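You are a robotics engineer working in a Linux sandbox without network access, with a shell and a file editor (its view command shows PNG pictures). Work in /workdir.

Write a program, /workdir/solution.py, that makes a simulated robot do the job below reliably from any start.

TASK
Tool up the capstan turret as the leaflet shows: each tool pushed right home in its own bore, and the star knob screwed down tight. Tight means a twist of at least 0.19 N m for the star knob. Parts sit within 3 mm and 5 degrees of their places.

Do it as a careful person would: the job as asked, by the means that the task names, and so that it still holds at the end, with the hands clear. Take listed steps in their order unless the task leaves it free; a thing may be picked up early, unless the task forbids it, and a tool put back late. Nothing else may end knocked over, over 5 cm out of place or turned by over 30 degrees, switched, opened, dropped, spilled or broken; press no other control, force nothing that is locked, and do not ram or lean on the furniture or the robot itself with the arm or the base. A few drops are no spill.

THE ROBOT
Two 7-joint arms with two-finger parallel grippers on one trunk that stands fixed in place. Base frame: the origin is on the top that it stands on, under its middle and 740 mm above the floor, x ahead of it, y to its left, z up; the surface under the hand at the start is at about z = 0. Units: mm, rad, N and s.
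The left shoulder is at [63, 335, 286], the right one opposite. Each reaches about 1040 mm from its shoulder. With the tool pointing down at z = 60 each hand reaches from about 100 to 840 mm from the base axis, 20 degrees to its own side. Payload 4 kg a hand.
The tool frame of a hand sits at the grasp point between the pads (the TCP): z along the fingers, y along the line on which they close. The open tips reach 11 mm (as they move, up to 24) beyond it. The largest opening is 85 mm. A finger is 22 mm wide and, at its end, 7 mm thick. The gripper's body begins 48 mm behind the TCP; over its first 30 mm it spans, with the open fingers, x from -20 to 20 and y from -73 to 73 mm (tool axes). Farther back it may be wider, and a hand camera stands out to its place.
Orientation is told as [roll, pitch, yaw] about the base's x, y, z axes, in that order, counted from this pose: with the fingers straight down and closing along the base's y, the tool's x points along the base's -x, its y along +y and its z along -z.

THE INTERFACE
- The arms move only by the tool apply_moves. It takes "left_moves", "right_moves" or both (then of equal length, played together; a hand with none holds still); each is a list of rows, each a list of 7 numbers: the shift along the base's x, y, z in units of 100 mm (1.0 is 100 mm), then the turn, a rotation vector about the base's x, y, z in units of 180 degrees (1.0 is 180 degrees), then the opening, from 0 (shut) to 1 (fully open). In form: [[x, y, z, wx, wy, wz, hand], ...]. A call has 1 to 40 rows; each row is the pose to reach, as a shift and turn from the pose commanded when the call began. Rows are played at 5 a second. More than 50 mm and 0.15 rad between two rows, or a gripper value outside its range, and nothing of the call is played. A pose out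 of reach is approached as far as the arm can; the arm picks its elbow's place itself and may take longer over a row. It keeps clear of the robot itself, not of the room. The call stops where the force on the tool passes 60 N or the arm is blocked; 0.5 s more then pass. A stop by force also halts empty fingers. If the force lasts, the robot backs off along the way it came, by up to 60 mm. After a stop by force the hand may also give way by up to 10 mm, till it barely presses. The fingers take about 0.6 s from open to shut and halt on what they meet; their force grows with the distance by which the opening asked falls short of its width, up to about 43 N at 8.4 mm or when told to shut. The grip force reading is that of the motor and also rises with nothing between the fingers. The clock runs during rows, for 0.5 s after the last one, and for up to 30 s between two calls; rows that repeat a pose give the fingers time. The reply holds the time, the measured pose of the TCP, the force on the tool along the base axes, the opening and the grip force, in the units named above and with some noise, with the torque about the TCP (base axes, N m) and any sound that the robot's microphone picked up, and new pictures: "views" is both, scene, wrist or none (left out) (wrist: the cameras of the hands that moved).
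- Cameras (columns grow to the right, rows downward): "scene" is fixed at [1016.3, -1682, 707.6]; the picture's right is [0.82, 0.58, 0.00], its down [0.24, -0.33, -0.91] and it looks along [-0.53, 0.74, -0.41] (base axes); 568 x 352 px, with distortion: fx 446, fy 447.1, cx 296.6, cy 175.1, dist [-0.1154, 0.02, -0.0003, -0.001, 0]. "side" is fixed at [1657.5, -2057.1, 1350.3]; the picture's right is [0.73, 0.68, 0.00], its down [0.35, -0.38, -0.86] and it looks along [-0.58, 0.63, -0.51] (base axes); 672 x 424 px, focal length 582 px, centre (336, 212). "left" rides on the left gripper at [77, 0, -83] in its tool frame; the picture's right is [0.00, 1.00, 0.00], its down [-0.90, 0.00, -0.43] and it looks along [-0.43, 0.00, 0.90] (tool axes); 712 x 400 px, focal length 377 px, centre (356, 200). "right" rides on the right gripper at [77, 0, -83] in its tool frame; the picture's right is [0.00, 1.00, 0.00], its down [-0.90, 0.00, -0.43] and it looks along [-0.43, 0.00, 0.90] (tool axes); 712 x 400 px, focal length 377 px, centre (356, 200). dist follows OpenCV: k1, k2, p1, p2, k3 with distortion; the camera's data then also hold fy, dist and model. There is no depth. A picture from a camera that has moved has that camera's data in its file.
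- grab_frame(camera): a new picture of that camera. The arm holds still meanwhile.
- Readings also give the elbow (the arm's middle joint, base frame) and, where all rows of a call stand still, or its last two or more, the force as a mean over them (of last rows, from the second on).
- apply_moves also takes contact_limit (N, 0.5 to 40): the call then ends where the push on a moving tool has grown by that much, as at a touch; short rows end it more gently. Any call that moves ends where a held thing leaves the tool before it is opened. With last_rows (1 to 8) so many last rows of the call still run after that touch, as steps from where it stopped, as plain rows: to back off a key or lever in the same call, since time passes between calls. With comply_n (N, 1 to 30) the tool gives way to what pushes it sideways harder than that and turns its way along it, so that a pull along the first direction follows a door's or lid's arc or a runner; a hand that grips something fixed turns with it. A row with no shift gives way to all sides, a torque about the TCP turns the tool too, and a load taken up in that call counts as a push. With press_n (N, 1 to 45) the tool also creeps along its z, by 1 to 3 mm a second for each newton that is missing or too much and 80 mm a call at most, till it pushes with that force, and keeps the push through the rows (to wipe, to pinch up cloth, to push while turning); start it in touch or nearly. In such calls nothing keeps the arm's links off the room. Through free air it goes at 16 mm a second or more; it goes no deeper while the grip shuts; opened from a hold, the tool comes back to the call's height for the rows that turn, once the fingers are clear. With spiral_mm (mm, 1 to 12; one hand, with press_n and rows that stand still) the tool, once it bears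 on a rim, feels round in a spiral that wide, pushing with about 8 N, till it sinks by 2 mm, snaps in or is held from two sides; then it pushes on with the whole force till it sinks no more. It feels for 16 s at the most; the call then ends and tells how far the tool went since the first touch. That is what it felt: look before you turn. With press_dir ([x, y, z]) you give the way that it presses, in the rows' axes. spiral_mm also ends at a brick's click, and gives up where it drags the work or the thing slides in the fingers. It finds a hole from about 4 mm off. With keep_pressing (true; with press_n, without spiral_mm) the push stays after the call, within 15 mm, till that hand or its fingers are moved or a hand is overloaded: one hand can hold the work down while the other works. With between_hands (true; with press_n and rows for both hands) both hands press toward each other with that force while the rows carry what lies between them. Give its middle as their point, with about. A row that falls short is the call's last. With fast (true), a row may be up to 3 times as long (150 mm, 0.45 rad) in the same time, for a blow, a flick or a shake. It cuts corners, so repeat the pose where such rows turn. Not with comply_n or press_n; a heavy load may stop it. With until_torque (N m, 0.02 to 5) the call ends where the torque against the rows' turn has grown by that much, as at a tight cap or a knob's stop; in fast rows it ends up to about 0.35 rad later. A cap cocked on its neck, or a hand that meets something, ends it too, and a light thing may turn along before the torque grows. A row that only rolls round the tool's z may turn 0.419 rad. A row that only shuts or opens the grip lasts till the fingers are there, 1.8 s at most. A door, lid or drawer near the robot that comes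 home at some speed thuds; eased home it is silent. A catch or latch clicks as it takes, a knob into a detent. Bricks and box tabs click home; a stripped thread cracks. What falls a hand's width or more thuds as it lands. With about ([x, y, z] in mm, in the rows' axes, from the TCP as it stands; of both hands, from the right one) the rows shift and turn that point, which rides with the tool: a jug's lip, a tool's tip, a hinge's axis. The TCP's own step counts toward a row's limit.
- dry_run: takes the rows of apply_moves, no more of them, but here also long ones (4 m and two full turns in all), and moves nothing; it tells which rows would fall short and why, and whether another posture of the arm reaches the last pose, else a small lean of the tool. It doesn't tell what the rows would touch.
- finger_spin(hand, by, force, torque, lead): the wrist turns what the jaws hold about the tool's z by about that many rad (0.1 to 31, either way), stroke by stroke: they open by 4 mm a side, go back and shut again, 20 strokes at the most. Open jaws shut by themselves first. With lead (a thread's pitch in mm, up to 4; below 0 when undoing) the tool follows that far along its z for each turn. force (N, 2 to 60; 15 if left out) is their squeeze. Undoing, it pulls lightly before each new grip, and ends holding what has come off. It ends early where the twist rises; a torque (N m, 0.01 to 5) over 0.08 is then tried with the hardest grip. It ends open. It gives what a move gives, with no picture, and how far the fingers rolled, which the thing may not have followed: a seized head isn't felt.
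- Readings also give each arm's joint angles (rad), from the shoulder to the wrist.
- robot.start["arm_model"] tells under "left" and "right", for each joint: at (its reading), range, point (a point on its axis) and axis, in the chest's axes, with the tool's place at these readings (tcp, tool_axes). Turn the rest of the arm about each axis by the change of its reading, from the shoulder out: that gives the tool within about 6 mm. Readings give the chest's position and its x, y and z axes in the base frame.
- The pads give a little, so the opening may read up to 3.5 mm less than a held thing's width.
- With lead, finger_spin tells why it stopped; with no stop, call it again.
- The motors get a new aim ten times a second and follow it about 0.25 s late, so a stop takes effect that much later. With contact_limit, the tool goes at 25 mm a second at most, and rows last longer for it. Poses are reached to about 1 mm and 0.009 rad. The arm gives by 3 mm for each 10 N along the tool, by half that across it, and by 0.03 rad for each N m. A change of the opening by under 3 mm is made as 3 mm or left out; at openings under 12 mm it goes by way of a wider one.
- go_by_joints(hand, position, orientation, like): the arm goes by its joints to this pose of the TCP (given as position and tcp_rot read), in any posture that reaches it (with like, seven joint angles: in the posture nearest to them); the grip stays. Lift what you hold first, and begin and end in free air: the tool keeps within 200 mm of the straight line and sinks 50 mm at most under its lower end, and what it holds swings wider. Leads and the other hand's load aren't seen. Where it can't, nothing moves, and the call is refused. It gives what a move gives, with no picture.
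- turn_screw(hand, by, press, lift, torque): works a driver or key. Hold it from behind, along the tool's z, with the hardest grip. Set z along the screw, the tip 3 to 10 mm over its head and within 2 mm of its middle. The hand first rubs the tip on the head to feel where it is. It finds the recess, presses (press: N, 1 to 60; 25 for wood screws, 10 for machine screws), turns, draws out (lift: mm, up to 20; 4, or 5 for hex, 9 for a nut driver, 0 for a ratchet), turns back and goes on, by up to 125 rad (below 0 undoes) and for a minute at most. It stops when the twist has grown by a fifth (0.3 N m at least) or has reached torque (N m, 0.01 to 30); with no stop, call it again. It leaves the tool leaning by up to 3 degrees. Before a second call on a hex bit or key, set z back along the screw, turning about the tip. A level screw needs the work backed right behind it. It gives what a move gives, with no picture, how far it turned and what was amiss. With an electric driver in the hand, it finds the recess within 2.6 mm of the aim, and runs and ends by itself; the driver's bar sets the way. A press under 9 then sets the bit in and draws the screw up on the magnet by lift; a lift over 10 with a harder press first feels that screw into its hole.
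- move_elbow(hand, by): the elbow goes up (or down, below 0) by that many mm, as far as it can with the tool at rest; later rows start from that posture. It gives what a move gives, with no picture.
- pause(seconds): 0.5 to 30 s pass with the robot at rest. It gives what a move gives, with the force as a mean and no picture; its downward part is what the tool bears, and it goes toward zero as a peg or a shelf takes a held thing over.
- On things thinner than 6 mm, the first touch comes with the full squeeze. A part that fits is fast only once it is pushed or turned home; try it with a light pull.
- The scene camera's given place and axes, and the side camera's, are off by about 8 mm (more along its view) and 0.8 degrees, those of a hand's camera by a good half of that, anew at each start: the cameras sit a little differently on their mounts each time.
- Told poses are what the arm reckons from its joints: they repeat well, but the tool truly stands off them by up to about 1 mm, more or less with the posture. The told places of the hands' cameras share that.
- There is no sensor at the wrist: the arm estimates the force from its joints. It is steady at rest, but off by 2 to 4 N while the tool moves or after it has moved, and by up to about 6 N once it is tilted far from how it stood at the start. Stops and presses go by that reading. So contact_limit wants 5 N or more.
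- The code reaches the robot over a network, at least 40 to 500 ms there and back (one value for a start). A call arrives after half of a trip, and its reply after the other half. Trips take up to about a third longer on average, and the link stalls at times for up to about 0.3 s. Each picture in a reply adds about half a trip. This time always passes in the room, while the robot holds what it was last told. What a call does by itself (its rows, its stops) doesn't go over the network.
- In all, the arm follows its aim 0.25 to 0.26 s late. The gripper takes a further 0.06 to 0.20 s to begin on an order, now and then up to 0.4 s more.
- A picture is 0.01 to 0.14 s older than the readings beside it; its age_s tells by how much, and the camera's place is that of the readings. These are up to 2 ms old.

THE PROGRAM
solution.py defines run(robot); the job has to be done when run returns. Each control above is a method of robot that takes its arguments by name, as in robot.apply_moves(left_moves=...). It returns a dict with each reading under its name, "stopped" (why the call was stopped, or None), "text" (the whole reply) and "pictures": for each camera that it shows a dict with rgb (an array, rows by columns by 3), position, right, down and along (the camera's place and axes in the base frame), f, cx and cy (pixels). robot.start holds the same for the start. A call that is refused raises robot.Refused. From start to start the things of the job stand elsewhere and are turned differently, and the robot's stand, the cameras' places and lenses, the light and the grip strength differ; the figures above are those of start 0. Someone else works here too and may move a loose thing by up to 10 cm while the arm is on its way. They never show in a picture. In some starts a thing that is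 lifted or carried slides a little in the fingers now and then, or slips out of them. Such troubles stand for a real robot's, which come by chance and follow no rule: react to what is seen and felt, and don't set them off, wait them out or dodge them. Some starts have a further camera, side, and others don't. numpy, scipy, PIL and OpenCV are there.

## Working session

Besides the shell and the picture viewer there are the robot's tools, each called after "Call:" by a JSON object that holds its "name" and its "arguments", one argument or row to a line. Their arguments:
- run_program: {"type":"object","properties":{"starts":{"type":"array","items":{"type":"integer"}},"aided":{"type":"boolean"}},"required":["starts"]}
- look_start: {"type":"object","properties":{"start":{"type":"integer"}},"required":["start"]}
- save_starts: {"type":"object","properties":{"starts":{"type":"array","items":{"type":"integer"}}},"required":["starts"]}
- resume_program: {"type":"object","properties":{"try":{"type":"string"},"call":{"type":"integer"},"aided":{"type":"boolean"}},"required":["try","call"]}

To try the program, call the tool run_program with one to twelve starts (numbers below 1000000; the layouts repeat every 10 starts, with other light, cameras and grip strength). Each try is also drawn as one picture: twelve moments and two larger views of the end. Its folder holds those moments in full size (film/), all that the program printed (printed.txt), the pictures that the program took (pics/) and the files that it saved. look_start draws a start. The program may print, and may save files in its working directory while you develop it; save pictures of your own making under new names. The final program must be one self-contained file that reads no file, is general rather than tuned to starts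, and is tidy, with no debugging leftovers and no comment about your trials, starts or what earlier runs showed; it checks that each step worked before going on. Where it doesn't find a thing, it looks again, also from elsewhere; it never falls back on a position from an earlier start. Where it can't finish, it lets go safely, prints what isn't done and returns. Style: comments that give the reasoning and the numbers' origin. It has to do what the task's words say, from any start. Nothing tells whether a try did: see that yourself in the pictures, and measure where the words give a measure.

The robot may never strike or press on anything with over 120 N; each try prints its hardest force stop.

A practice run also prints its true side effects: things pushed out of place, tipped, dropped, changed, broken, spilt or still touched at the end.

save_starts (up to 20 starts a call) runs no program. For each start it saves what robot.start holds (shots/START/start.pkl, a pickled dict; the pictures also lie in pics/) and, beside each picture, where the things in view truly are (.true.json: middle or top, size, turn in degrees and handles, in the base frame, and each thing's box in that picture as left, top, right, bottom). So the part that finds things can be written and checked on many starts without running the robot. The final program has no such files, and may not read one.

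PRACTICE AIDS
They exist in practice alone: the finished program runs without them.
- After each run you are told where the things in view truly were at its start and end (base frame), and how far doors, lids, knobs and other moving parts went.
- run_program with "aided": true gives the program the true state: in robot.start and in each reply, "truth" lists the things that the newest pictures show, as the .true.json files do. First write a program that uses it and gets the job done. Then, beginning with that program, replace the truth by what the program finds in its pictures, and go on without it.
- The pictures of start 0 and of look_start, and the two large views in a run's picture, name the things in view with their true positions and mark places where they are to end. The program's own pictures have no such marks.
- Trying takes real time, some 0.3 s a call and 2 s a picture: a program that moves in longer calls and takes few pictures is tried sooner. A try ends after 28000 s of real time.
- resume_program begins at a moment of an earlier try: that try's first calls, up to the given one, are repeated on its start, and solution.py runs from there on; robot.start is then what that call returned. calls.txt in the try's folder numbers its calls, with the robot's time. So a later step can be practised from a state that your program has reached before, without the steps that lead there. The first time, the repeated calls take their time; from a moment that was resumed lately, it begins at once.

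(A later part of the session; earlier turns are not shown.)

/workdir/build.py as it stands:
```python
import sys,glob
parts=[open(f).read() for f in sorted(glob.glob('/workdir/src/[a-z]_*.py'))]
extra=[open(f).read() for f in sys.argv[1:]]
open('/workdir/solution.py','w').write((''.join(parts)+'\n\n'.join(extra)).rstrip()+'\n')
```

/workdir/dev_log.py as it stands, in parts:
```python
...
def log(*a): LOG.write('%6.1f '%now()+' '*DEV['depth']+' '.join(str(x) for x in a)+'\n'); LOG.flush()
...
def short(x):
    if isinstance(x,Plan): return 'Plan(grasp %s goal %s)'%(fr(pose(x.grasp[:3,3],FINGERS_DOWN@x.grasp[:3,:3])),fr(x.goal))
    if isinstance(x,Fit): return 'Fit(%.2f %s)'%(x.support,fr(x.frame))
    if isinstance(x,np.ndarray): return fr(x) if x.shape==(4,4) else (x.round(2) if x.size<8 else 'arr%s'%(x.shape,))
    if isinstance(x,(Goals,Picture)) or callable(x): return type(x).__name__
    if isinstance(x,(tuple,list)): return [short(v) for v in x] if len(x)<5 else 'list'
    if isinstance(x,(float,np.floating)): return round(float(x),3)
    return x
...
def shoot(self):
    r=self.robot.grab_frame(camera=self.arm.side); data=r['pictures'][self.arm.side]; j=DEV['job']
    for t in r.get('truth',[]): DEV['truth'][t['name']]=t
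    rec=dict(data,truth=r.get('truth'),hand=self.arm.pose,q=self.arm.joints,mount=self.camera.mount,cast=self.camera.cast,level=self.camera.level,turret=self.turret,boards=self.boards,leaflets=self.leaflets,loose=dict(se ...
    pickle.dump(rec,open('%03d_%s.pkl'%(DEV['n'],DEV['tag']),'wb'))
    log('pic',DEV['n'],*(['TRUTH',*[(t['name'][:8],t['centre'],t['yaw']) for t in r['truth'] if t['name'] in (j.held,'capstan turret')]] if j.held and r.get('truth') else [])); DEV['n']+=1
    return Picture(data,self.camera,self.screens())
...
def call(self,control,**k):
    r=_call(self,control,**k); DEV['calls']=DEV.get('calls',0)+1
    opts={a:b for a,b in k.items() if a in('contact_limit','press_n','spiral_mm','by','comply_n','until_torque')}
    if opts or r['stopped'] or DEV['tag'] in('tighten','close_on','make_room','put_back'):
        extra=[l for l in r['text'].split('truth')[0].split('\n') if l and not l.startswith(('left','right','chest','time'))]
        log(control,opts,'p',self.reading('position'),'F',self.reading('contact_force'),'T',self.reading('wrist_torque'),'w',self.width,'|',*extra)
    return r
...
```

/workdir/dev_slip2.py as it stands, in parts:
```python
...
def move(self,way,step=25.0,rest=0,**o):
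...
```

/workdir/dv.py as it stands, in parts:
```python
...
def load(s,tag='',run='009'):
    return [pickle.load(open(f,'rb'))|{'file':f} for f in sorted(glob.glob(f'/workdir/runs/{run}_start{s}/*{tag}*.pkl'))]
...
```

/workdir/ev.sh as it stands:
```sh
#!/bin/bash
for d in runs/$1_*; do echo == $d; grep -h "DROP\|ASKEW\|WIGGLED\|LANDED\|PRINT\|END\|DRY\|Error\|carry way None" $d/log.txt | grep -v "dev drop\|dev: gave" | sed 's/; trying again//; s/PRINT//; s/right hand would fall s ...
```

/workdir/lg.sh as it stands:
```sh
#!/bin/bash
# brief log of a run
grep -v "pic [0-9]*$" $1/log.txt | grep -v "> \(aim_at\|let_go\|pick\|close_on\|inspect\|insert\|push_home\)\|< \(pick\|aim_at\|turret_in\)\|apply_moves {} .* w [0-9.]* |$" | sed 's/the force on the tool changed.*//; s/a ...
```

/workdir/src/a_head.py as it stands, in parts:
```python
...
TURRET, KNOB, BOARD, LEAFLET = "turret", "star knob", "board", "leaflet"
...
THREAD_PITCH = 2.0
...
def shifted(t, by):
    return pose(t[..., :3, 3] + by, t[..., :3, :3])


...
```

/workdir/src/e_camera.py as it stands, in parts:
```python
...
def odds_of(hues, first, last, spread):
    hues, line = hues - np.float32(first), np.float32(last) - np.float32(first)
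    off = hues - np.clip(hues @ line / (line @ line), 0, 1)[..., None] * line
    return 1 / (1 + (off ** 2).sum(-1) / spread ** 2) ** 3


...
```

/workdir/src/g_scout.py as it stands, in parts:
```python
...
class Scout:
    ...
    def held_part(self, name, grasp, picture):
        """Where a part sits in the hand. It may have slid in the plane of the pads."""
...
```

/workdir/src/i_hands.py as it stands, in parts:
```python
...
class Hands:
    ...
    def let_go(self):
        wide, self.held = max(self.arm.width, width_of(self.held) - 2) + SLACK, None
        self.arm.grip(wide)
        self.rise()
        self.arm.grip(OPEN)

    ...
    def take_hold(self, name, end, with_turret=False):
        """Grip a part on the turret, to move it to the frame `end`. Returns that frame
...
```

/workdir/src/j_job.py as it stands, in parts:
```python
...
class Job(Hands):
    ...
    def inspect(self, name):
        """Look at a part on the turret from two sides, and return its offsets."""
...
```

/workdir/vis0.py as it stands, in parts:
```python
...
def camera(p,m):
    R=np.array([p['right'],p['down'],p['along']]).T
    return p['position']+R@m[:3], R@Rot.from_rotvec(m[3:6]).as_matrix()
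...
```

Call:
{"name": "run_program", "arguments": {
  "starts": [21,24,28,13],
  "aided": true
}}

```text
start 21: the program ran to its end; ended at 2483 s after 1066 calls; force stops 0; side effects: none; picture: runs/020_start21/film.png
truly, at the start (base frame, mm): capstan turret middle [221.0, -685.0, 49.0], turned 97.0 degrees; stock stop middle [155.0, -1068.0, 25.0], turned -137.0 degrees; countersink middle [179.0, -362.0, 26.0], turned 23.0 degrees; drill chuck middle [384.0, -746.0, 17.0], turned -60.0 degrees; tap holder middle [430.0, -307.0, 15.0], turned 131.0 degrees; knurling head middle [363.0, -1003.0, 31.0], turned -134.0 degrees; die holder middle [414.0, -484.0, 33.0], turned 29.0 degrees; star knob middle [320.0, -392.0, 25.0], turned 31.0 degrees; turret parts board middle [279.0, -396.0, 8.0], turned 97.0 degrees; brown postal box left front ear middle [358.0, 70.0, 2.0], turned to 0.0 degrees (shut 90.0, open 0.0); brown postal box left side middle [267.0, 69.0, 2.0], turned to 0.0 degrees (shut 90.0, open 0.0)
truly, at the end (base frame, mm): capstan turret middle [220.0, -685.0, 49.0], turned 97.0 degrees; stock stop middle [285.0, -737.0, 63.0], turned -23.0 degrees; countersink middle [231.0, -775.0, 63.0], turned -83.0 degrees; drill chuck middle [169.0, -750.0, 63.0], turned -143.0 degrees; tap holder middle [156.0, -681.0, 63.0], turned 157.0 degrees; knurling head middle [216.0, -651.0, 63.0], turned 97.0 degrees; die holder middle [266.0, -678.0, 64.0], turned 37.0 degrees; star knob middle [223.0, -710.0, 101.0], turned -107.0 degrees; turret parts board middle [262.0, -989.0, 8.0], turned 81.0 degrees; turret leaflet middle [-69.0, -700.0, 133.0], turned 103.0 degrees; vee block middle [360.0, 390.0, 13.0], turned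 96.0 degrees; setting block middle [260.0, 400.0, 10.0], turned 85.0 degrees; brown postal box right front ear middle [358.0, 270.0, 2.0], turned to 0.0 degrees (shut 90.0, open 0.0); brown postal box right side middle [267.0, 271.0, 2.0], turned to 0.0 degrees (shut 90.0, open 0.0); brown postal box inner wall middle [402.0, 170.0, 2.0], turned to 0.0 degrees (shut 90.0, open 0.0); slip gauge case middle [160.0, 395.0, 11.0], turned 93.0 degrees
truly, parts that move: brown postal box left front ear turns from 90 (shut) to 0 (open) degrees: 0 at the start, 0 to 0 on the way, 0 at the end; brown postal box left side turns from 90 (shut) to 0 (open) degrees: 0 at the start, 0 to 0 on the way, 0 at the end; brown postal box inner wall turns from 90 (shut) to 0 (open) degrees: 0 at the start, 0 to 0 on the way, 0 at the end; brown postal box wall top turns from 90 (shut) to 0 (open) degrees: 0 at the start, 0 to 0 on the way, 0 at the end; brown postal box front wall turns from 90 (shut) to 0 (open) degrees: -0 at the start, -0 to -0 on the way, -0 at the end; brown postal box right front ear turns from 90 (shut) to 0 (open) degrees: 0 at the start, 0 to 0 on the way, 0 at the end; brown postal box right side turns from 90 (shut) to 0 (open) degrees: 0 at the start, 0 to 0 on the way, 0 at the end; brown postal box left back ear turns from 90 (shut) to 0 (open) degrees: 0 at the start, 0 to 0 on the way, 0 at the end

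start 24: the program ran to its end; ended at 1849 s after 700 calls; force stops 0; side effects: none; picture: runs/020_start24/film.png
truly, at the start (base frame, mm): capstan turret middle [246.0, -636.0, 49.0], turned 86.0 degrees; stock stop middle [114.0, -765.0, 13.0], turned 121.0 degrees; countersink middle [365.0, -664.0, 14.0], turned -77.0 degrees; drill chuck middle [432.0, -842.0, 17.0], turned -95.0 degrees; tap holder middle [120.0, -588.0, 15.0], turned 46.0 degrees; knurling head middle [411.0, -750.0, 19.0], turned -6.0 degrees; die holder middle [236.0, -438.0, 33.0], turned -121.0 degrees; star knob middle [386.0, -297.0, 25.0], turned 97.0 degrees; turret leaflet middle [-72.0, -632.0, 133.0], turned 83.0 degrees; brown postal box left front ear middle [358.0, 70.0, 2.0], turned to 0.0 degrees (shut 90.0, open 0.0); brown postal box left side middle [267.0, 69.0, 2.0], turned to 0.0 degrees (shut 90.0, open 0.0); brown postal box inner wall middle [402.0, 170.0, 2.0], turned to 0.0 degrees (shut 90.0, open 0.0); brown postal box wall top middle [380.0, 170.0, 2.0], turned to 0.0 degrees (shut 90.0, open 0.0)
truly, at the end (base frame, mm): capstan turret middle [246.0, -636.0, 49.0], turned 86.0 degrees; stock stop middle [300.0, -698.0, 63.0], turned -34.0 degrees; countersink middle [240.0, -726.0, 63.0], turned -94.0 degrees; drill chuck middle [184.0, -691.0, 64.0], turned -154.0 degrees; tap holder middle [183.0, -620.0, 63.0], turned 146.0 degrees; knurling head middle [248.0, -601.0, 63.0], turned 86.0 degrees; die holder middle [292.0, -637.0, 64.0], turned 26.0 degrees; star knob middle [252.0, -588.0, 95.0], turned 34.0 degrees; turret leaflet middle [-72.0, -632.0, 133.0], turned 83.0 degrees; vee block middle [360.0, 390.0,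 13.0], turned 96.0 degrees; setting block middle [260.0, 400.0, 10.0], turned 85.0 degrees; brown postal box right front ear middle [358.0, 270.0, 2.0], turned to 0.0 degrees (shut 90.0, open 0.0); turret parts board middle [285.0, -970.0, 8.0], turned 100.0 degrees; brown postal box right side middle [267.0, 271.0, 2.0], turned to 0.0 degrees (shut 90.0, open 0.0); brown postal box inner wall middle [402.0, 170.0, 2.0], turned to 0.0 degrees (shut 90.0, open 0.0); slip gauge case middle [160.0, 395.0, 11.0], turned 93.0 degrees
truly, parts that move: brown postal box left front ear turns from 90 (shut) to 0 (open) degrees: 0 at the start, 0 to 0 on the way, 0 at the end; brown postal box left side turns from 90 (shut) to 0 (open) degrees: 0 at the start, 0 to 0 on the way, 0 at the end; brown postal box inner wall turns from 90 (shut) to 0 (open) degrees: 0 at the start, 0 to 0 on the way, 0 at the end; brown postal box wall top turns from 90 (shut) to 0 (open) degrees: 0 at the start, 0 to 0 on the way, 0 at the end; brown postal box front wall turns from 90 (shut) to 0 (open) degrees: -0 at the start, -0 to -0 on the way, -0 at the end; brown postal box right front ear turns from 90 (shut) to 0 (open) degrees: 0 at the start, 0 to 0 on the way, 0 at the end; brown postal box right side turns from 90 (shut) to 0 (open) degrees: 0 at the start, 0 to 0 on the way, 0 at the end; brown postal box left back ear turns from 90 (shut) to 0 (open) degrees: 0 at the start, 0 to 0 on the way, 0 at the end

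start 28: the program ran to its end; ended at 1348 s after 503 calls; force stops 0; side effects: none; picture: runs/020_start28/film.png
truly, at the start (base frame, mm): capstan turret middle [200.0, -276.0, 49.0], turned 89.0 degrees; stock stop middle [344.0, -442.0, 13.0], turned 172.0 degrees; countersink middle [132.0, -36.0, 26.0], turned -59.0 degrees; drill chuck middle [148.0, -728.0, 29.0], turned 118.0 degrees; tap holder middle [332.0, -100.0, 27.0], turned -143.0 degrees; knurling head middle [245.0, -510.0, 20.0], turned 103.0 degrees; die holder middle [69.0, -138.0, 21.0], turned -163.0 degrees; star knob middle [368.0, 59.0, 14.0], turned -58.0 degrees; turret parts board middle [237.0, -634.0, 8.0], turned 102.0 degrees; turret parts board middle [214.0, -5.0, 8.0], turned 91.0 degrees
truly, at the end (base frame, mm): capstan turret middle [239.0, -274.0, 49.0], turned 91.0 degrees; stock stop middle [298.0, -332.0, 63.0], turned -29.0 degrees; countersink middle [240.0, -364.0, 64.0], turned -89.0 degrees; drill chuck middle [181.0, -333.0, 63.0], turned -149.0 degrees; tap holder middle [175.0, -262.0, 63.0], turned 150.0 degrees; knurling head middle [239.0, -239.0, 63.0], turned 90.0 degrees; die holder middle [285.0, -271.0, 64.0], turned 30.0 degrees; star knob middle [239.0, -299.0, 101.0], turned 139.0 degrees; brown postal box inner wall middle [352.0, 520.0, 2.0], turned to 0.0 degrees (shut 90.0, open 0.0); brown postal box wall top middle [330.0, 520.0, 2.0], turned to 0.0 degrees (shut 90.0, open 0.0); brown postal box left front ear middle [308.0, 420.0, 2.0], turned to 0.0 degrees (shut 90.0, open 0.0); brown postal box front wall middle [308.0, 520.0, 2.0], turned to -0.0 degrees (shut 90.0, open 0.0); brown postal box right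 front ear middle [309.0, 620.0, 2.0], turned to 0.0 degrees (shut 90.0, open 0.0); brown postal box left side middle [217.0, 419.0, 2.0], turned to 0.0 degrees (shut 90.0, open 0.0); brown postal box middle [217.0, 520.0, 2.0], turned 90.0 degrees; turret parts board middle [237.0, -634.0, 8.0], turned 102.0 degrees
truly, parts that move: brown postal box inner wall turns from 90 (shut) to 0 (open) degrees: 0 at the start, 0 to 0 on the way, 0 at the end; brown postal box wall top turns from 90 (shut) to 0 (open) degrees: 0 at the start, 0 to 0 on the way, 0 at the end; brown postal box left front ear turns from 90 (shut) to 0 (open) degrees: 0 at the start, 0 to 0 on the way, 0 at the end; brown postal box front wall turns from 90 (shut) to 0 (open) degrees: -0 at the start, -0 to -0 on the way, -0 at the end; brown postal box right front ear turns from 90 (shut) to 0 (open) degrees: 0 at the start, 0 to 0 on the way, 0 at the end; brown postal box left side turns from 90 (shut) to 0 (open) degrees: 0 at the start, 0 to 0 on the way, 0 at the end; brown postal box right side turns from 90 (shut) to 0 (open) degrees: 0 at the start, 0 to 0 on the way, 0 at the end

start 13: the program ran to its end; ended at 1395 s after 543 calls; force stops 0; side effects: none; picture: runs/020_start13/film.png
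truly, at the start (base frame, mm): capstan turret middle [200.0, -330.0, 49.0], turned 91.0 degrees; stock stop middle [286.0, -570.0, 25.0], turned -17.0 degrees; countersink middle [314.0, 126.0, 16.0], turned 62.0 degrees; drill chuck middle [277.0, -696.0, 29.0], turned -52.0 degrees; tap holder middle [45.0, 141.0, 15.0], turned -122.0 degrees; knurling head middle [323.0, -297.0, 19.0], turned -128.0 degrees; die holder middle [386.0, -23.0, 33.0], turned -157.0 degrees; star knob middle [297.0, 4.0, 25.0], turned 26.0 degrees; turret parts board middle [217.0, -637.0, 8.0], turned 87.0 degrees; turret parts board middle [237.0, -8.0, 8.0], turned 93.0 degrees
truly, at the end (base frame, mm): capstan turret middle [288.0, -344.0, 49.0], turned 91.0 degrees; stock stop middle [347.0, -402.0, 64.0], turned -29.0 degrees; countersink middle [290.0, -434.0, 64.0], turned -89.0 degrees; drill chuck middle [231.0, -404.0, 63.0], turned -149.0 degrees; tap holder middle [224.0, -334.0, 63.0], turned 151.0 degrees; knurling head middle [287.0, -310.0, 63.0], turned 91.0 degrees; die holder middle [334.0, -341.0, 64.0], turned 31.0 degrees; star knob middle [282.0, -201.0, 13.0], turned -6.0 degrees; turret parts board middle [217.0, -637.0, 8.0], turned 87.0 degrees; brown postal box inner wall middle [352.0, 520.0, 2.0], turned to 0.0 degrees (shut 90.0, open 0.0); brown postal box wall top middle [330.0, 520.0, 2.0], turned to 0.0 degrees (shut 90.0, open 0.0); brown postal box left front ear middle [308.0, 420.0, 2.0], turned to 0.0 degrees (shut 90.0, open 0.0); brown postal box front wall middle [307.0, 520.0, 2.0], turned to -0.0 degrees (shut 90.0, open 0.0); brown postal box left side middle [217.0, 419.0, 2.0], turned to 0.0 degrees (shut 90.0, open 0.0); brown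 postal box middle [217.0, 520.0, 2.0], turned 90.0 degrees; brown postal box right side middle [217.0, 621.0, 2.0], turned to 0.0 degrees (shut 90.0, open 0.0)
truly, parts that move: brown postal box left front ear turns from 90 (shut) to 0 (open) degrees: 0 at the start, 0 to 0 on the way, 0 at the end; brown postal box inner wall turns from 90 (shut) to 0 (open) degrees: 0 at the start, 0 to 0 on the way, 0 at the end; brown postal box wall top turns from 90 (shut) to 0 (open) degrees: 0 at the start, 0 to 0 on the way, 0 at the end; brown postal box front wall turns from 90 (shut) to 0 (open) degrees: -0 at the start, -0 to -0 on the way, -0 at the end; brown postal box left side turns from 90 (shut) to 0 (open) degrees: 0 at the start, 0 to 0 on the way, 0 at the end; brown postal box right side turns from 90 (shut) to 0 (open) degrees: 0 at the start, 0 to 0 on the way, 0 at the end; brown postal box back wall turns from 90 (shut) to 0 (open) degrees: -0 at the start, -0 to -0 on the way, -0 at the end; brown postal box left back ear turns from 90 (shut) to 0 (open) degrees: 0 at the start, 0 to 0 on the way, 0 at the end
```

```bash
cd /workdir; ./ev.sh 020
```

```text
== runs/020_start13
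 213.4 the fingers did not close on the knurling head as they should
 396.1 ASKEW stock stop 3.7 -0.4
 411.0 WIGGLED gap -0.9
 477.2 ASKEW drill chuck -3.3 -0.6
 492.0 WIGGLED gap -0.4
 562.7 DROP die holder row 27/61 at [ 296. -104. 77.]
 577.4 LANDED die holder [272.0, -66.0, 43.0] 101.0
 850.7 DROP die holder row 55/89 at [270. -86. 77.]
 866.8 LANDED die holder [272.0, -95.0, 33.0] 147.0
 903.7 ASKEW die holder -2.3 0.8
1000.9 ASKEW countersink -4.8 0.5
1017.5 WIGGLED gap 2.5
1093.1 ASKEW knurling head 3.1 -1.1
1107.3 WIGGLED gap 0.2
1189.3 ASKEW tap holder -1.6 -0.7
1204.7 WIGGLED gap 0.1
1279.0 DROP star knob row 53/64 at [ 285. -293. 122.]
1294.4 LANDED star knob [282.0, -201.0, 13.0] -6.0
1307.0 no grasp brings the star knob to its place
1395.2 not done: star knob
1395.2 END cpu 164 pics 114 calls 403
== runs/020_start21
 239.4 ASKEW drill chuck -2.5 0.8
 256.9 WIGGLED gap -0.1
 325.6 DROP die holder row 26/39 at [ 323. -590. 76.]
 339.5 LANDED die holder [408.0, -557.0, 31.0] -160.0
 727.2 the die holder did not get to its place (: the force on the tool changed by as much as was asked
 934.9 ASKEW knurling head 2.4 -0.4
1029.2 ASKEW countersink 3.3 1.1
1044.6 WIGGLED gap -0.0
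1102.7 the stock stop did not get to its place (: the held thing left the tool
1156.0 ASKEW stock stop 4.2 -0.1
1172.2 WIGGLED gap -0.5
1229.7 the tap holder did not get to its place (: the held thing left the tool
1303.8 ASKEW tap holder 4.0 -0.6
1320.4 WIGGLED gap 0.3
1388.2 DROP die holder row 28/97 at [ 293. -185. 77.]
1401.8 LANDED die holder [295.0, -181.0, 21.0] 100.0
1450.3 ASKEW die holder -2.9 0.4
1467.2 WIGGLED gap -1.2
1566.2 DROP star knob row 56/59 at [ 230. -705. 134.]
1580.7 LANDED star knob [235.0, -695.0, 106.0] -33.0
1710.7 DROP star knob row 78/97 at [ 328. -629. 110.]
1724.8 LANDED star knob [396.0, -636.0, 13.0] -98.0
1756.1 the star knob did not get to its place (: the held thing left the tool
2457.0 the star knob does not come tight
2482.9 not done: star knob
2482.9 END cpu 234 pics 195 calls 821
== runs/020_start24
 216.8 ASKEW countersink 2.8 1.0
 232.7 WIGGLED gap 0.0
 291.8 ASKEW tap holder -3.6 -0.3
 308.6 WIGGLED gap -1.2
 374.6 ASKEW stock stop -3.5 -0.4
 457.4 ASKEW knurling head -1.8 0.1
 527.9 DROP die holder row 2/60 at [ 235. -445. 48.]
 541.0 LANDED die holder [240.0, -439.0, 33.0] -122.0
 592.2 DROP die holder row 41/60 at [ 350. -521. 77.]
 609.0 LANDED die holder [353.0, -526.0, 21.0] 80.0
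 639.3 ASKEW die holder -1.7 -0.5
 720.1 ASKEW drill chuck 2.3 0.4
 736.6 WIGGLED gap 0.4
 803.5 DROP star knob row 51/61 at [ 254. -596. 122.]
 817.2 LANDED star knob [252.0, -588.0, 95.0] 34.0
1295.6 the star knob can't be made out
1350.3 the knurling head is not in its place
1841.0 the knurling head can't be made out
1848.2 not done: knurling head, star knob
1848.2 END cpu 219 pics 182 calls 500
== runs/020_start28
 270.0 ASKEW stock stop -1.8 0.8
 285.4 WIGGLED gap -0.4
 347.3 ASKEW tap holder -2.0 0.8
 360.7 WIGGLED gap -0.1
 446.3 DROP die holder row 27/62 at [196. -59. 77.]
 458.5 LANDED die holder [199.0, -65.0, 33.0] 127.0
 483.3 DROP die holder row 4/44 at [200. -60. 67.]
 495.2 LANDED die holder [202.0, -54.0, 33.0] 121.0
 551.1 ASKEW die holder -2.8 0.5
 565.8 WIGGLED gap -0.7
 641.2 ASKEW countersink 2.4 0.5
 657.6 WIGGLED gap 7.0
 737.1 ASKEW drill chuck 3.2 -0.9
 752.1 WIGGLED gap 1.3
 854.4 ASKEW knurling head -4.2 -0.9
 938.7 DROP star knob row 63/66 at [ 277. -277. 134.]
 950.8 LANDED star knob [270.0, -269.0, 101.0] -89.0
 995.6 DROP star knob row 14/18 at [ 278. -281. 134.]
1007.3 LANDED star knob [272.0, -269.0, 106.0] -91.0
1348.1 all six tools are home and the star knob is tight
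1348.1 END cpu 130 pics 92 calls 385
```

```bash
cd /workdir && ./lg.sh runs/020_start21 150 | awk '$1>1750' | grep -v "^ *[0-9.]* *{} p" | head -90; grep -A45 "> tighten" runs/020_start21/log.txt | head -42 | cut -c1-130
```

```text
1751.0     {'cl': 10.0} p [ 401.2 -631.8   24.8] F [-2.4 -1.3  1.3] T [ 0.04 -0.18  0.11] w 56.2 |
1752.8   pic 151 TRUTH ('capstan ', [220.0, -685.0, 49.0], 97.0) ('star kno', [395.0, -635.0, 13.0], -98.0)
1752.8   < held_part Fit(0.65 [-7.3  0.7  8.2] rpy[ 0.  52.6 -0.2])
1752.8  > lay_down Goals
1752.8   carry way 60 z 39..97
1756.1    {'cl': 14.0} p [ 398.5 -629.9   54.3] F [-0.3 -0.4  0.9] T [-0.1   0.11 -0.16] w 18.3 | stopped in row 4 (right hand): the held thing left t
1756.1 PRINT the star knob did not get to its place (stopped in row 4 (right hand): the held thing left the tool; the commanded pose is now the measur
1756.1 > recover
1762.2 > refit_turret
1781.1 < refit_turret ['Picture', 'Picture']
1781.1 > locate star knob
1797.8  < study [ 399.3 -634.2   26.2] rpy[179.5   1.4   4.9]
1797.8 < caught False
1797.8  < begin None
1797.8 > move_aside star knob
1809.7   < begin Plan(grasp [-6.8  0.   5.2] rpy[-136.1  -21.8  111.1] goal [ 344.1 -178.2   19.4] rpy[-61.7 -26.9  46.3])
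1817.0     {'cl': 10.0} p [ 402.2 -627.5   24.3] F [-1.9  1.   0.9] T [-0.14 -0.11  0.27] w 56.6 |
1818.7   pic 157 TRUTH ('capstan ', [220.0, -685.0, 49.0], 97.0) ('star kno', [400.0, -635.0, 13.0], -115.0)
1818.7   < held_part Fit(0.64 [-10.8  -0.5  14. ] rpy[45.6 23.  70. ])
1818.7  > lay_down Goals
1818.7   carry way 58 z 39..98
1822.7    {'cl': 14.0} p [ 395.5 -623.7   75. ] F [-1.9 -0.4  0.6] T [ 0.04 -0.13  0.09] w 28.1 | stopped in row 7 (right hand): the held thing left t
1822.7 PRINT the star knob did not get to its place (stopped in row 7 (right hand): the held thing left the tool; the commanded pose is now the measur
1822.7 > recover
1828.8 > refit_turret
1839.0 < refit_turret ['Picture', 'Picture']
1839.0 > locate star knob
1845.7  < study [ 369.3 -618.7   26.1] rpy[179.3  -0.   17.5]
1845.7 < caught False
1845.7  < begin None
1845.7 > move_aside star knob
1862.4   < begin Plan(grasp [-6.8  0.   5.2] rpy[-180.  -48. -180.] goal [ 344.1 -178.2   19.4] rpy[  0. -65. -30.])
1870.0     {'cl': 10.0} p [ 377.2 -616.5   24. ] F [-2.1 -2.8  1.3] T [ 0.08 -0.08 -0.17] w 56.2 |
1871.7   pic 163 TRUTH ('capstan ', [220.0, -685.0, 49.0], 97.0) ('star kno', [371.0, -619.0, 13.0], -103.0)
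1871.7   < held_part Fit(0.66 [-10.5   0.   12.7] rpy[-0.  50.  -0.5])
1871.7  > lay_down Goals
1871.7   carry way 52 z 39..97
1882.9    {'cl': 14.0} p [ 335.3 -454.5   96.1] F [-1.3 -1.5  1.9] T [ 0.4  -0.24 -0.1 ] w 48.4 |
1893.1    {'cl': 14.0} p [ 319.1 -214.8   87.1] F [-1.9 -1.8  1.8] T [-0.25 -0.31 -0.36] w 20.3 | stopped in row 26 (right hand): the held thing left 
1893.1 PRINT the star knob did not get to its place (stopped in row 26 (right hand): the held thing left the tool; the commanded pose is now the measu
1893.1 > recover
1899.0 > refit_turret
1910.7 < refit_turret ['Picture', 'Picture']
1910.7 > locate star knob
1921.4  < study [ 276.  -187.3   26.3] rpy[-179.5    0.9   12.4]
1921.4 < caught False
1921.4  < begin None
1921.4 > move_aside star knob
1933.9   < begin Plan(grasp [-6.8  0.   5.2] rpy[-180.  -48. -180.] goal [ 294.1 -178.2   19.4] rpy[  0. -65. -30.])
1941.5     {'cl': 10.0} p [ 284.4 -185.5   24.7] F [-2.5 -1.7  2. ] T [-0.15 -0.18  0.02] w 56.2 |
1943.3   pic 169 TRUTH ('capstan ', [220.0, -685.0, 49.0], 97.0) ('star kno', [278.0, -187.0, 13.0], 13.0)
1943.3   < held_part Fit(0.63 [-4.4 -0.5  9.4] rpy[-0.5 62.7 -0.5])
1943.3  > lay_down Goals
1943.3   carry way 38 z 39..98
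1951.8    {'cl': 14.0} p [ 321.3 -181.9   98.3] F [0.2 1.  3.3] T [-0.22  0.06 -0.13] w 48.4 |
1957.9    {'cl': 14.0} p [ 296.6 -179.4   37.5] F [-2.4 -0.9  2.5] T [-0.52 -0.3  -0.04] w 48.8 |
1958.8    {'cl': 7.0} p [ 296.8 -179.5   37.9] F [-2.4 -0.9  2.5] T [-0.53 -0.32 -0.04] w 48.8 |
1961.9    {'cl': 6.0} p [ 296.8 -179.7   28.3] F [-2.8  0.8  3.3] T [-0.52 -0.15  0.12] w 48.8 | stopped in row 11 (right hand): 
1966.0 < move_aside True
1966.0 > locate star knob
1975.8  < study [ 307.1 -185.8   -0.1] rpy[-0.6 -0.6 30.1]
1975.8 < caught False
1983.2  < begin Plan(grasp [ 0.   0.  27.3] rpy[  0.   0. 150.] goal [ 222.5 -708.5   88. ] rpy[  -0.    -0.  -173.2])
1990.7    {'cl': 10.0} p [ 306.8 -185.7   27.1] F [ 0.3 -0.3  1.5] T [0.18 0.1  0.13] w 56.6 |
1992.6  pic 173 TRUTH ('capstan ', [220.0, -685.0, 49.0], 97.0) ('star kno', [307.0, -185.0, 13.0], -30.0)
1992.6  < held_part Fit(0.68 [ 1.6 -0.4 25.5] rpy[-179.     1.6   29.9])
1992.6 > set_knob
1992.6  carry way 83 z 42..145
2002.7   {'cl': 14.0} p [ 332.5 -319.7   83.1] F [-1.9  1.5  0.9] T [-0.32 -0.05 -0.09] w 44.9 |
2010.5   {'cl': 14.0} p [ 316.6 -494.5   82.7] F [-0.2  1.6  1.3] T [-0.03  0.37 -0.02] w 45.2 |
2018.7   {'cl': 14.0} p [ 316.6 -645.4  125.3] F [-2.8  0.1  0.2] T [ 0.07 -0.17 -0.01] w 45.2 |
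2024.8   {'cl': 14.0} p [ 222.4 -708.2  145.3] F [-1.5 -0.1  1.7] T [ 0.2  -0.08 -0.11] w 45.2 |
2024.8   pic 174 TRUTH ('capstan ', [220.0, -685.0, 49.0], 97.0) ('star kno', [223.0, -709.0, 118.0], -112.0)
2024.8   < held_part Fit(0.56 [ 3.9 -0.1 36.8] rpy[-176.2    4.7   30.7])
2030.8   {'cl': 6.0} p [ 223.  -707.7  138.5] F [-2.6 -1.   3.1] T [ 0.31 -0.22 -0.07] w 45.2 | stopped in row 8 (right hand): 
2030.8 > spin
2054.6  finger_spin {'by': 25} p [ 222.9 -707.   147.5] F [-1.7 -0.6  2.3] T [ 0.26 -0.17  0.18] w 0.0 | fingers rolled: 4.538 strokes: 2 stopped: the
2056.9  finger_spin {'by': 25} p [ 222.9 -707.   147.5] F [-1.7 -0.5  2.3] T [ 0.26 -0.16  0.19] w 0.0 | fingers rolled: 0.0 strokes: 0 stopped: the j
2059.2  finger_spin {'by': 25} p [ 222.9 -707.   147.5] F [-1.7 -0.5  2.4] T [ 0.25 -0.16  0.18] w 0.0 | fingers rolled: 0.0 strokes: 0 stopped: the j
2061.4  finger_spin {'by': 25} p [ 222.9 -707.   147.5] F [-1.7 -0.5  2.4] T [ 0.26 -0.16  0.17] w 0.0 | fingers rolled: 0.0 strokes: 0 stopped: the j
2077.5  < mounted_part [0.62, '[-0.2 -0.1 87.5] rpy[-0.1  0.  12.9]']
2077.5 < inspect [-0.527, 0]
2077.5 > take_hold star knob [ 222.9 -709.5   87.5] rpy[-0.1 -0.  89.5]
2084.1  < begin Plan(grasp [-0.   0.  27.3] rpy[  0.   0. -90.] goal [ 222.9 -709.5   87.5] rpy[-0.1 -0.  89.5])
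2091.6    {'cl': 10.0} p [ 222.4 -709.2  114.2] F [-1.   0.5  3.3] T [ 0.13  0.08 -0.05] w 56.6 |
2093.5 < take_hold [ 222.8 -709.1   87.3] rpy[-0.1 -0.  89.4]
2093.5 > tighten
2138.4 < tighten False
2149.9  < mounted_part [0.731, '[-0.6 -0.2 87.2] rpy[-0.1 -0.1 53.6]']
2149.9 < inspect [-0.764, 0]
2093.5 > tighten
2094.7  apply_moves {} p [ 222.4 -709.3  114.3] F [-1.7 -0.3  3. ] T [ 0.2   0.02 -0.03] w 44.9 |
2095.8  apply_moves {} p [ 222.4 -709.3  114.3] F [-1.6 -0.8  1.6] T [ 0.28 -0.01 -0.07] w 44.9 |
2097.0  apply_moves {} p [ 222.4 -709.3  114.3] F [-1.  -0.7  0.9] T [ 0.17  0.   -0.07] w 44.9 |
2098.2  apply_moves {} p [ 222.4 -709.4  114.3] F [-1.1 -1.   2.6] T [ 0.22  0.02 -0.04] w 44.9 |
2099.3  apply_moves {} p [ 222.4 -709.4  114.3] F [-1.5 -0.7  2.4] T [ 0.21 -0.01 -0.02] w 44.9 |
2100.5  apply_moves {} p [ 222.4 -709.5  114.3] F [-2.6 -1.5  3.6] T [ 0.28 -0.16 -0.02] w 44.9 |
2101.7  apply_moves {} p [ 222.3 -709.5  114.3] F [-1.4 -1.5  1.9] T [ 0.25 -0.1   0.05] w 44.9 |
2102.8  apply_moves {} p [ 222.3 -709.6  114.3] F [-1.1 -0.8  2. ] T [ 0.15 -0.05  0.06] w 44.9 |
2104.0  apply_moves {} p [ 222.3 -709.6  114.3] F [-0.6 -0.8  1.6] T [0.09 0.03 0.04] w 44.9 |
2105.2  apply_moves {} p [ 222.3 -709.7  114.3] F [-1.8 -0.3  1.5] T [ 0.05 -0.1   0.02] w 44.9 |
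2106.3  apply_moves {} p [ 222.3 -709.7  114.3] F [-1.6  0.   2. ] T [-0.04 -0.04  0.02] w 44.9 |
2107.5  apply_moves {} p [ 222.3 -709.7  114.3] F [-0.3  0.   1.2] T [-0.07  0.1   0.05] w 44.9 |
2108.7  apply_moves {} p [ 222.2 -709.6  114.2] F [-0.8 -0.4  2.2] T [0.02 0.02 0.05] w 44.9 |
2109.9  apply_moves {} p [ 222.2 -709.6  114.2] F [-1.  -0.1  3.2] T [-0.03  0.07  0.01] w 44.9 |
2111.0  apply_moves {} p [ 222.2 -709.6  114.2] F [-1.5 -1.3  2.7] T [ 0.11 -0.02  0.02] w 44.9 |
2112.2  apply_moves {} p [ 222.2 -709.6  114.2] F [-1.2 -1.2  2.4] T [ 0.15 -0.03  0.05] w 44.9 |
2113.4  apply_moves {} p [ 222.1 -709.6  114.2] F [-2.  -1.2  2.6] T [ 0.24 -0.15  0.  ] w 44.9 |
2114.6  apply_moves {} p [ 222.3 -709.3  114.2] F [-0.4 -0.9  4.1] T [0.2  0.1  0.07] w 44.9 |
2115.7  apply_moves {} p [ 222.2 -709.4  114.2] F [-0.1 -1.5  2.3] T [ 0.26  0.23 -0.03] w 44.9 |
2116.9  apply_moves {} p [ 222.2 -709.4  114.2] F [-1.8 -0.4  3.7] T [ 0.15  0.08 -0.05] w 44.9 |
2118.1  apply_moves {} p [ 222.2 -709.4  114.2] F [-0.5 -0.3  1.3] T [ 0.14  0.21 -0.1 ] w 44.9 |
2119.3  apply_moves {} p [ 222.2 -709.5  114.2] F [-1.1 -0.9  2.1] T [ 0.19  0.17 -0.11] w 44.9 |
2120.4  apply_moves {} p [ 222.2 -709.5  114.2] F [-1.8 -0.5  3.3] T [ 0.12  0.1  -0.09] w 44.9 |
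2121.6  apply_moves {} p [ 222.2 -709.5  114.2] F [-1.  -0.3  3. ] T [ 0.09  0.24 -0.02] w 44.9 |
2122.8  apply_moves {} p [ 222.1 -709.5  114.2] F [-1.1 -0.1  2.7] T [ 0.09  0.22 -0.01] w 44.9 |
2123.9  apply_moves {} p [ 222.1 -709.6  114.2] F [ 0.2 -0.1  1.4] T [ 0.11  0.35 -0.01] w 44.9 |
2125.1  apply_moves {} p [ 222.1 -709.6  114.2] F [ 1.  -1.   0.8] T [ 0.26  0.46 -0.01] w 44.9 |
2126.3  apply_moves {} p [ 222.5 -708.9  114.3] F [-0.2 -0.9  2.6] T [0.28 0.28 0.08] w 44.9 |
2127.5  apply_moves {} p [ 222.2 -709.4  114.3] F [-1.5  0.3  2.6] T [0.   0.13 0.09] w 44.9 |
2128.6  apply_moves {} p [ 222.2 -709.4  114.3] F [-1.4 -0.8  2.6] T [0.13 0.11 0.1 ] w 44.9 |
2129.8  apply_moves {} p [ 222.2 -709.4  114.3] F [-0.7 -0.3  2.9] T [0.06 0.14 0.1 ] w 44.9 |
2131.0  apply_moves {} p [ 222.2 -709.4  114.3] F [-1.8  0.1  3.3] T [-0.01 -0.07 -0.02] w 44.9 |
2132.2  apply_moves {} p [ 222.3 -709.6  114. ] F [-0.6  0.5  2.8] T [-0.05  0.07 -0.03] w 44.9 |
2133.3  apply_moves {} p [ 222.3 -709.6  114. ] F [-0.9 -0.3  1.7] T [ 0.07  0.04 -0.08] w 44.9 |
2134.3  apply_moves {} p [ 222.3 -709.6  114. ] F [-0.7 -0.3  1.8] T [ 0.1   0.04 -0.08] w 44.9 |
2134.3  > let_go
2138.4 < tighten False cpu 0.1
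2138.4 > inspect star knob
2141.1  pic 178
2149.9  pic 179
2149.9  < turret_in Fit(0.92 [ 221.6 -708.4   -0.6] rpy[ 0.  -0.  96.7]) cpu 0.1
```

```bash
cd /workdir && grep -h "finger_spin" runs/020_start21/log.txt runs/020_start28/log.txt runs/019_start25/log.txt | cut -c1-420; grep -h "< inspect\|< tighten\|> spin" runs/020_start21/log.txt | tail -14; grep -B6 -A2 "> spin" runs/020_start28/log.txt runs/019_start25/log.txt | cut -c1-200
```

```text
2054.6  finger_spin {'by': 25} p [ 222.9 -707.   147.5] F [-1.7 -0.6  2.3] T [ 0.26 -0.17  0.18] w 0.0 | fingers rolled: 4.538 strokes: 2 stopped: the grip shut on nothing
2056.9  finger_spin {'by': 25} p [ 222.9 -707.   147.5] F [-1.7 -0.5  2.3] T [ 0.26 -0.16  0.19] w 0.0 | fingers rolled: 0.0 strokes: 0 stopped: the jaws are shut, and hold nothing
2059.2  finger_spin {'by': 25} p [ 222.9 -707.   147.5] F [-1.7 -0.5  2.4] T [ 0.25 -0.16  0.18] w 0.0 | fingers rolled: 0.0 strokes: 0 stopped: the jaws are shut, and hold nothing
2061.4  finger_spin {'by': 25} p [ 222.9 -707.   147.5] F [-1.7 -0.5  2.4] T [ 0.26 -0.16  0.17] w 0.0 | fingers rolled: 0.0 strokes: 0 stopped: the jaws are shut, and hold nothing
1129.0  finger_spin {'by': 25} p [ 281.7 -283.9  121.3] F [-1.  -2.4  2.4] T [0.39 0.07 0.22] w 66.9 | fingers rolled: 17.977 strokes: 6
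1189.8  finger_spin {'by': 25} p [ 281.7 -284.   118.6] F [-0.9 -2.4  2.4] T [0.35 0.02 0.11] w 66.9 | fingers rolled: 12.566 strokes: 5
1215.3  finger_spin {'by': 25} p [ 282.  -283.1  118.6] F [ 0.2 -0.1  1.3] T [ 0.2   0.06 -0.18] w 66.9 | fingers rolled: 1.676 strokes: 3 stopped: the twist at the wrist rose to the torque asked for
1407.0  finger_spin {'by': 25} p [ 244.9 -663.3  125.1] F [ 0.  -1.  -0.3] T [ 0.36 -0.16 -0.14] w 69.2 | fingers rolled: 15.01 strokes: 6
1469.4  finger_spin {'by': 25} p [ 244.6 -663.8  123.7] F [ 1.1 -1.4 -1.1] T [ 0.39 -0.01 -0.09] w 67.2 | fingers rolled: 12.566 strokes: 5
1509.7  finger_spin {'by': 25} p [ 245.1 -663.7  122.4] F [ 0.4 -1.8 -1.2] T [ 0.41 -0.06 -0.02] w 67.2 | fingers rolled: 5.166 strokes: 4 stopped: the twist at the wrist rose to the torque asked for
1342.3  < inspect [0.514, -0.0] cpu 0.8
1483.5  < inspect [0.209, 0.0] cpu 0.8
2030.8 > spin
2077.5 < inspect [-0.527, 0] cpu 0.8
2138.4 < tighten False cpu 0.1
2149.9 < inspect [-0.764, 0] cpu 0.8
2212.3 < tighten False cpu 0.1
2225.5 < inspect [-0.459, 0] cpu 0.8
2288.0 < tighten False cpu 0.1
2309.8 < inspect [-0.869, 0] cpu 0.8
2375.5 < tighten False cpu 0.1
2393.2 < inspect [-0.942, 0] cpu 0.8
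2457.0 < tighten False cpu 0.1
2479.0   < inspect [0.486, -0.0] cpu 0.9
runs/020_start28/log.txt-1055.6  > aim_at [ 280.4 -284.3   88. ] rpy[ -0.    0.  -27.3]
runs/020_start28/log.txt-1055.6   pic 79 TRUTH ('capstan ', [281.0, -259.0, 49.0], 93.0) ('star kno', [282.0, -284.0, 132.0], -146.0)
runs/020_start28/log.txt-1055.6   < held_part Fit(0.69 [ 2.4 -1.1 26.2] rpy[-178.1   -0.5   90.2]) cpu 0.1
runs/020_start28/log.txt-1055.6   < turret_in Fit(0.84 [ 280.4 -283.4   -1. ] rpy[ 0.  -0.  92.6]) cpu 0.1
runs/020_start28/log.txt-1055.6  < aim_at [ 280.4 -283.4   87. ] rpy[ -0.    0.  -27.4] cpu 0.3
runs/020_start28/log.txt-1060.6  apply_moves {'contact_limit': 6.0} p [ 281.  -284.4  122.9] F [-0.1 -3.5  4.5] T [ 0.29 -0.12  0.19] w 44.8 | stopped in row 8 (right hand): the force on the tool chan
runs/020_start28/log.txt:1060.6 > spin
runs/020_start28/log.txt-1129.0  finger_spin {'by': 25} p [ 281.7 -283.9  121.3] F [-1.  -2.4  2.4] T [0.39 0.07 0.22] w 66.9 | fingers rolled: 17.977 strokes: 6
runs/020_start28/log.txt-1189.8  finger_spin {'by': 25} p [ 281.7 -284.   118.6] F [-0.9 -2.4  2.4] T [0.35 0.02 0.11] w 66.9 | fingers rolled: 12.566 strokes: 5
--
runs/019_start25/log.txt-1336.0  > aim_at [ 244.8 -664.6   87.6] rpy[-0.   0.   3.6]
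runs/019_start25/log.txt-1336.0   pic 121 TRUTH ('capstan ', [243.0, -639.0, 49.0], 94.0) ('star kno', [245.0, -664.0, 132.0], -113.0)
runs/019_start25/log.txt-1336.0   < held_part Fit(0.87 [ 3.4  1.  29.1] rpy[-179.3   -5.6 -152.9]) cpu 0.1
runs/019_start25/log.txt-1336.0   < turret_in Fit(0.85 [ 245.  -664.4   -0.4] rpy[ 0.   0.  93.6]) cpu 0.1
runs/019_start25/log.txt-1336.0  < aim_at [ 245.  -664.4   87.6] rpy[-0.   0.   3.6] cpu 0.3
runs/019_start25/log.txt-1341.5  apply_moves {'contact_limit': 6.0} p [ 244.4 -664.9  128.9] F [-0.3  0.4  0.2] T [ 0.07 -0.04 -0.07] w 46.8 | stopped in row 10 (right hand): the force on the tool cha
runs/019_start25/log.txt:1341.5 > spin
runs/019_start25/log.txt-1407.0  finger_spin {'by': 25} p [ 244.9 -663.3  125.1] F [ 0.  -1.  -0.3] T [ 0.36 -0.16 -0.14] w 69.2 | fingers rolled: 15.01 strokes: 6
runs/019_start25/log.txt-1469.4  finger_spin {'by': 25} p [ 244.6 -663.8  123.7] F [ 1.1 -1.4 -1.1] T [ 0.39 -0.01 -0.09] w 67.2 | fingers rolled: 12.566 strokes: 5
```

```bash
cd /workdir && cat dev_pb.py; grep -n "finger_spin" runs/020_start21/calls.txt | cut -c1-100; awk '$0 ~ /^ *(8[0-9][0-9])/' runs/020_start21/calls.txt | sed -n '1,3p' | cut -c1-200; ls runs/020_start21/*.pkl | tail -22 | tr '\n' ' '
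```

```text
def work(self):
    self.prepare()
    s=self.scout; s.loose={}; s.mounted={n:seat(pose(),n) for n in TOOLS}; s.mounted[KNOB]=pose(HEX_TOP*Z); self.done=set(s.mounted)
    self.origin=np.array([200.7,-354.8,0])
    self.retry(self.put_back,3); self.retry(self.look_over,2)
Job.work=work
785:785 2054.6 s finger_spin
786:786 2056.9 s finger_spin
787:787 2059.2 s finger_spin
788:788 2061.4 s finger_spin
800 2084.3 s dry_run
801 2084.6 s grab_frame
802 2086.3 s apply_moves
runs/020_start21/173_pick.pkl runs/020_start21/174_aim_at.pkl runs/020_start21/175_inspect.pkl runs/020_start21/176_inspect.pkl runs/020_start21/177_close_on.pkl runs/020_start21/178_inspect.pkl runs/020_start21/179_inspect.pkl runs/020_start21/180_close_on.pkl runs/020_start21/181_inspect.pkl runs/020_start21/182_inspect.pkl runs/020_start21/183_close_on.pkl runs/020_start21/184_inspect.pkl runs/020_start21/185_inspect.pkl runs/020_start21/186_close_on.pkl runs/020_start21/187_inspect.pkl runs/020_start21/188_inspect.pkl runs/020_start21/189_close_on.pkl runs/020_start21/190_refit_turret.pkl runs/020_start21/191_refit_turret.pkl runs/020_start21/192_inspect.pkl runs/020_start21/193_inspect.pkl runs/020_start21/194_look_over.pkl 
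```

```bash
cd /workdir && cat > dev_resume.py <<'EOF'
def restore(job,file):
    d=pickle.load(open(file,'rb')); s=job.scout
    s.camera.mount,s.camera.cast,s.camera.level=d['mount'],d['cast'],d['level']
    s.turret,s.boards,s.leaflets,s.loose,s.mounted=d['turret'],d['boards'],d['leaflets'],dict(d['loose']),dict(d['mounted'])
    job.origin=s.turret[:3,3]; s.brink=(480,-1150); s.bare=lambda p:(p[...,0]<470)
def run(robot):
    st=pickle.load(open('/workdir/shots/1/start.pkl','rb'))
    robot.start.setdefault('arm_model',st['arm_model'])
    robot.start.setdefault('pictures',{})
    if 'right' not in robot.start['pictures']: robot.start['pictures']['right']=robot.grab_frame(camera='right')['pictures']['right']
    job=Job(robot)
    try: trial(job)
    except Exception: log(traceback.format_exc())
EOF
python - <<'EOF'
import pickle,numpy as np
d=pickle.load(open('/workdir/runs/020_start21/177_close_on.pkl','rb'))
keep={k:d[k] for k in 'mount cast level turret boards leaflets loose mounted'.split()}
np.set_printoptions(precision=6,suppress=True)
open('/workdir/dev_t1.py','w').write('''
from numpy import array, float32
STATE=%r
def trial(job):
    import io
    pickle.dump(STATE,open('state.pk','wb')); restore(job,'state.pk'); s,arm=job.scout,job.arm
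    job.take_hold(KNOB,s.turret@s.mounted[KNOB])
    DEV['tag']='tighten'
    for k in range(4): arm.move(shifted(arm.aim,1.5*Z),rest=2)
    log(short(s.held_part(KNOB,job.grasp,s.shoot())))
    for k in range(4): arm.move(shifted(arm.aim,-1.5*Z),rest=2)
    arm.call("finger_spin", hand=arm.side, by=10, force=20, torque=0.3, lead=THREAD_PITCH)
    job.let_go(); job.inspect(KNOB)
'''%keep)
EOF
sed -i 's/np\.float32/float32/' dev_t1.py; python build.py dev_log.py dev_resume.py dev_t1.py; sed -n '790,800p' runs/020_start21/calls.txt
```

```text
790 2064.6 s apply_moves
791 2065.9 s apply_moves
792 2069.4 s go_by_joints
793 2069.7 s grab_frame
794 2077.5 s go_by_joints
795 2077.8 s grab_frame
796 2081.1 s go_by_joints
797 2082.1 s apply_moves
798 2083.1 s apply_moves
799 2084.1 s apply_moves
800 2084.3 s dry_run
```

Call:
{"name": "resume_program", "arguments": {
  "try": "020_start21",
  "call": 795,
  "aided": true
}}

```text
start 21: the program ran to its end; ended at 2156 s after 27 calls; force stops 0; side effects: none; picture: runs/021_start21/film.png
truly, at the start (base frame, mm): capstan turret middle [221.0, -685.0, 49.0], turned 97.0 degrees; stock stop middle [155.0, -1068.0, 25.0], turned -137.0 degrees; countersink middle [179.0, -362.0, 26.0], turned 23.0 degrees; drill chuck middle [384.0, -746.0, 17.0], turned -60.0 degrees; tap holder middle [430.0, -307.0, 15.0], turned 131.0 degrees; knurling head middle [363.0, -1003.0, 31.0], turned -134.0 degrees; die holder middle [414.0, -484.0, 33.0], turned 29.0 degrees; star knob middle [320.0, -392.0, 25.0], turned 31.0 degrees; turret parts board middle [279.0, -396.0, 8.0], turned 97.0 degrees; brown postal box left front ear middle [358.0, 70.0, 2.0], turned to 0.0 degrees (shut 90.0, open 0.0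); brown postal box left side middle [267.0, 69.0, 2.0], turned to 0.0 degrees (shut 90.0, open 0.0)
truly, at the end (base frame, mm): capstan turret middle [220.0, -685.0, 49.0], turned 97.0 degrees; stock stop middle [285.0, -737.0, 63.0], turned -23.0 degrees; countersink middle [231.0, -775.0, 63.0], turned -83.0 degrees; drill chuck middle [169.0, -750.0, 63.0], turned -143.0 degrees; tap holder middle [156.0, -681.0, 63.0], turned 157.0 degrees; knurling head middle [216.0, -651.0, 63.0], turned 97.0 degrees; die holder middle [266.0, -678.0, 64.0], turned 37.0 degrees; star knob middle [223.0, -710.0, 106.0], turned 136.0 degrees; turret leaflet middle [-69.0, -700.0, 133.0], turned 103.0 degrees; turret parts board middle [278.0, -396.0, 8.0], turned 97.0 degrees; vee block middle [360.0, 390.0, 13.0], turned 96.0 degrees; setting block middle [260.0, 400.0, 10.0], turned 85.0 degrees; brown postal box right front ear middle [358.0, 270.0, 2.0], turned to 0.0 degrees (shut 90.0, open 0.0); turret parts board middle [262.0, -989.0, 8.0], turned 81.0 degrees; brown postal box right side middle [267.0, 271.0, 2.0], turned to 0.0 degrees (shut 90.0, open 0.0); brown postal box inner wall middle [402.0, 170.0, 2.0], turned to 0.0 degrees (shut 90.0, open 0.0)
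truly, parts that move: brown postal box left front ear turns from 90 (shut) to 0 (open) degrees: 0 at the start, 0 to 0 on the way, 0 at the end; brown postal box left side turns from 90 (shut) to 0 (open) degrees: 0 at the start, 0 to 0 on the way, 0 at the end; brown postal box inner wall turns from 90 (shut) to 0 (open) degrees: 0 at the start, 0 to 0 on the way, 0 at the end; brown postal box wall top turns from 90 (shut) to 0 (open) degrees: 0 at the start, 0 to 0 on the way, 0 at the end; brown postal box front wall turns from 90 (shut) to 0 (open) degrees: -0 at the start, -0 to -0 on the way, -0 at the end; brown postal box right front ear turns from 90 (shut) to 0 (open) degrees: 0 at the start, 0 to 0 on the way, 0 at the end; brown postal box right side turns from 90 (shut) to 0 (open) degrees: 0 at the start, 0 to 0 on the way, 0 at the end; brown postal box left back ear turns from 90 (shut) to 0 (open) degrees: 0 at the start, 0 to 0 on the way, 0 at the end
```

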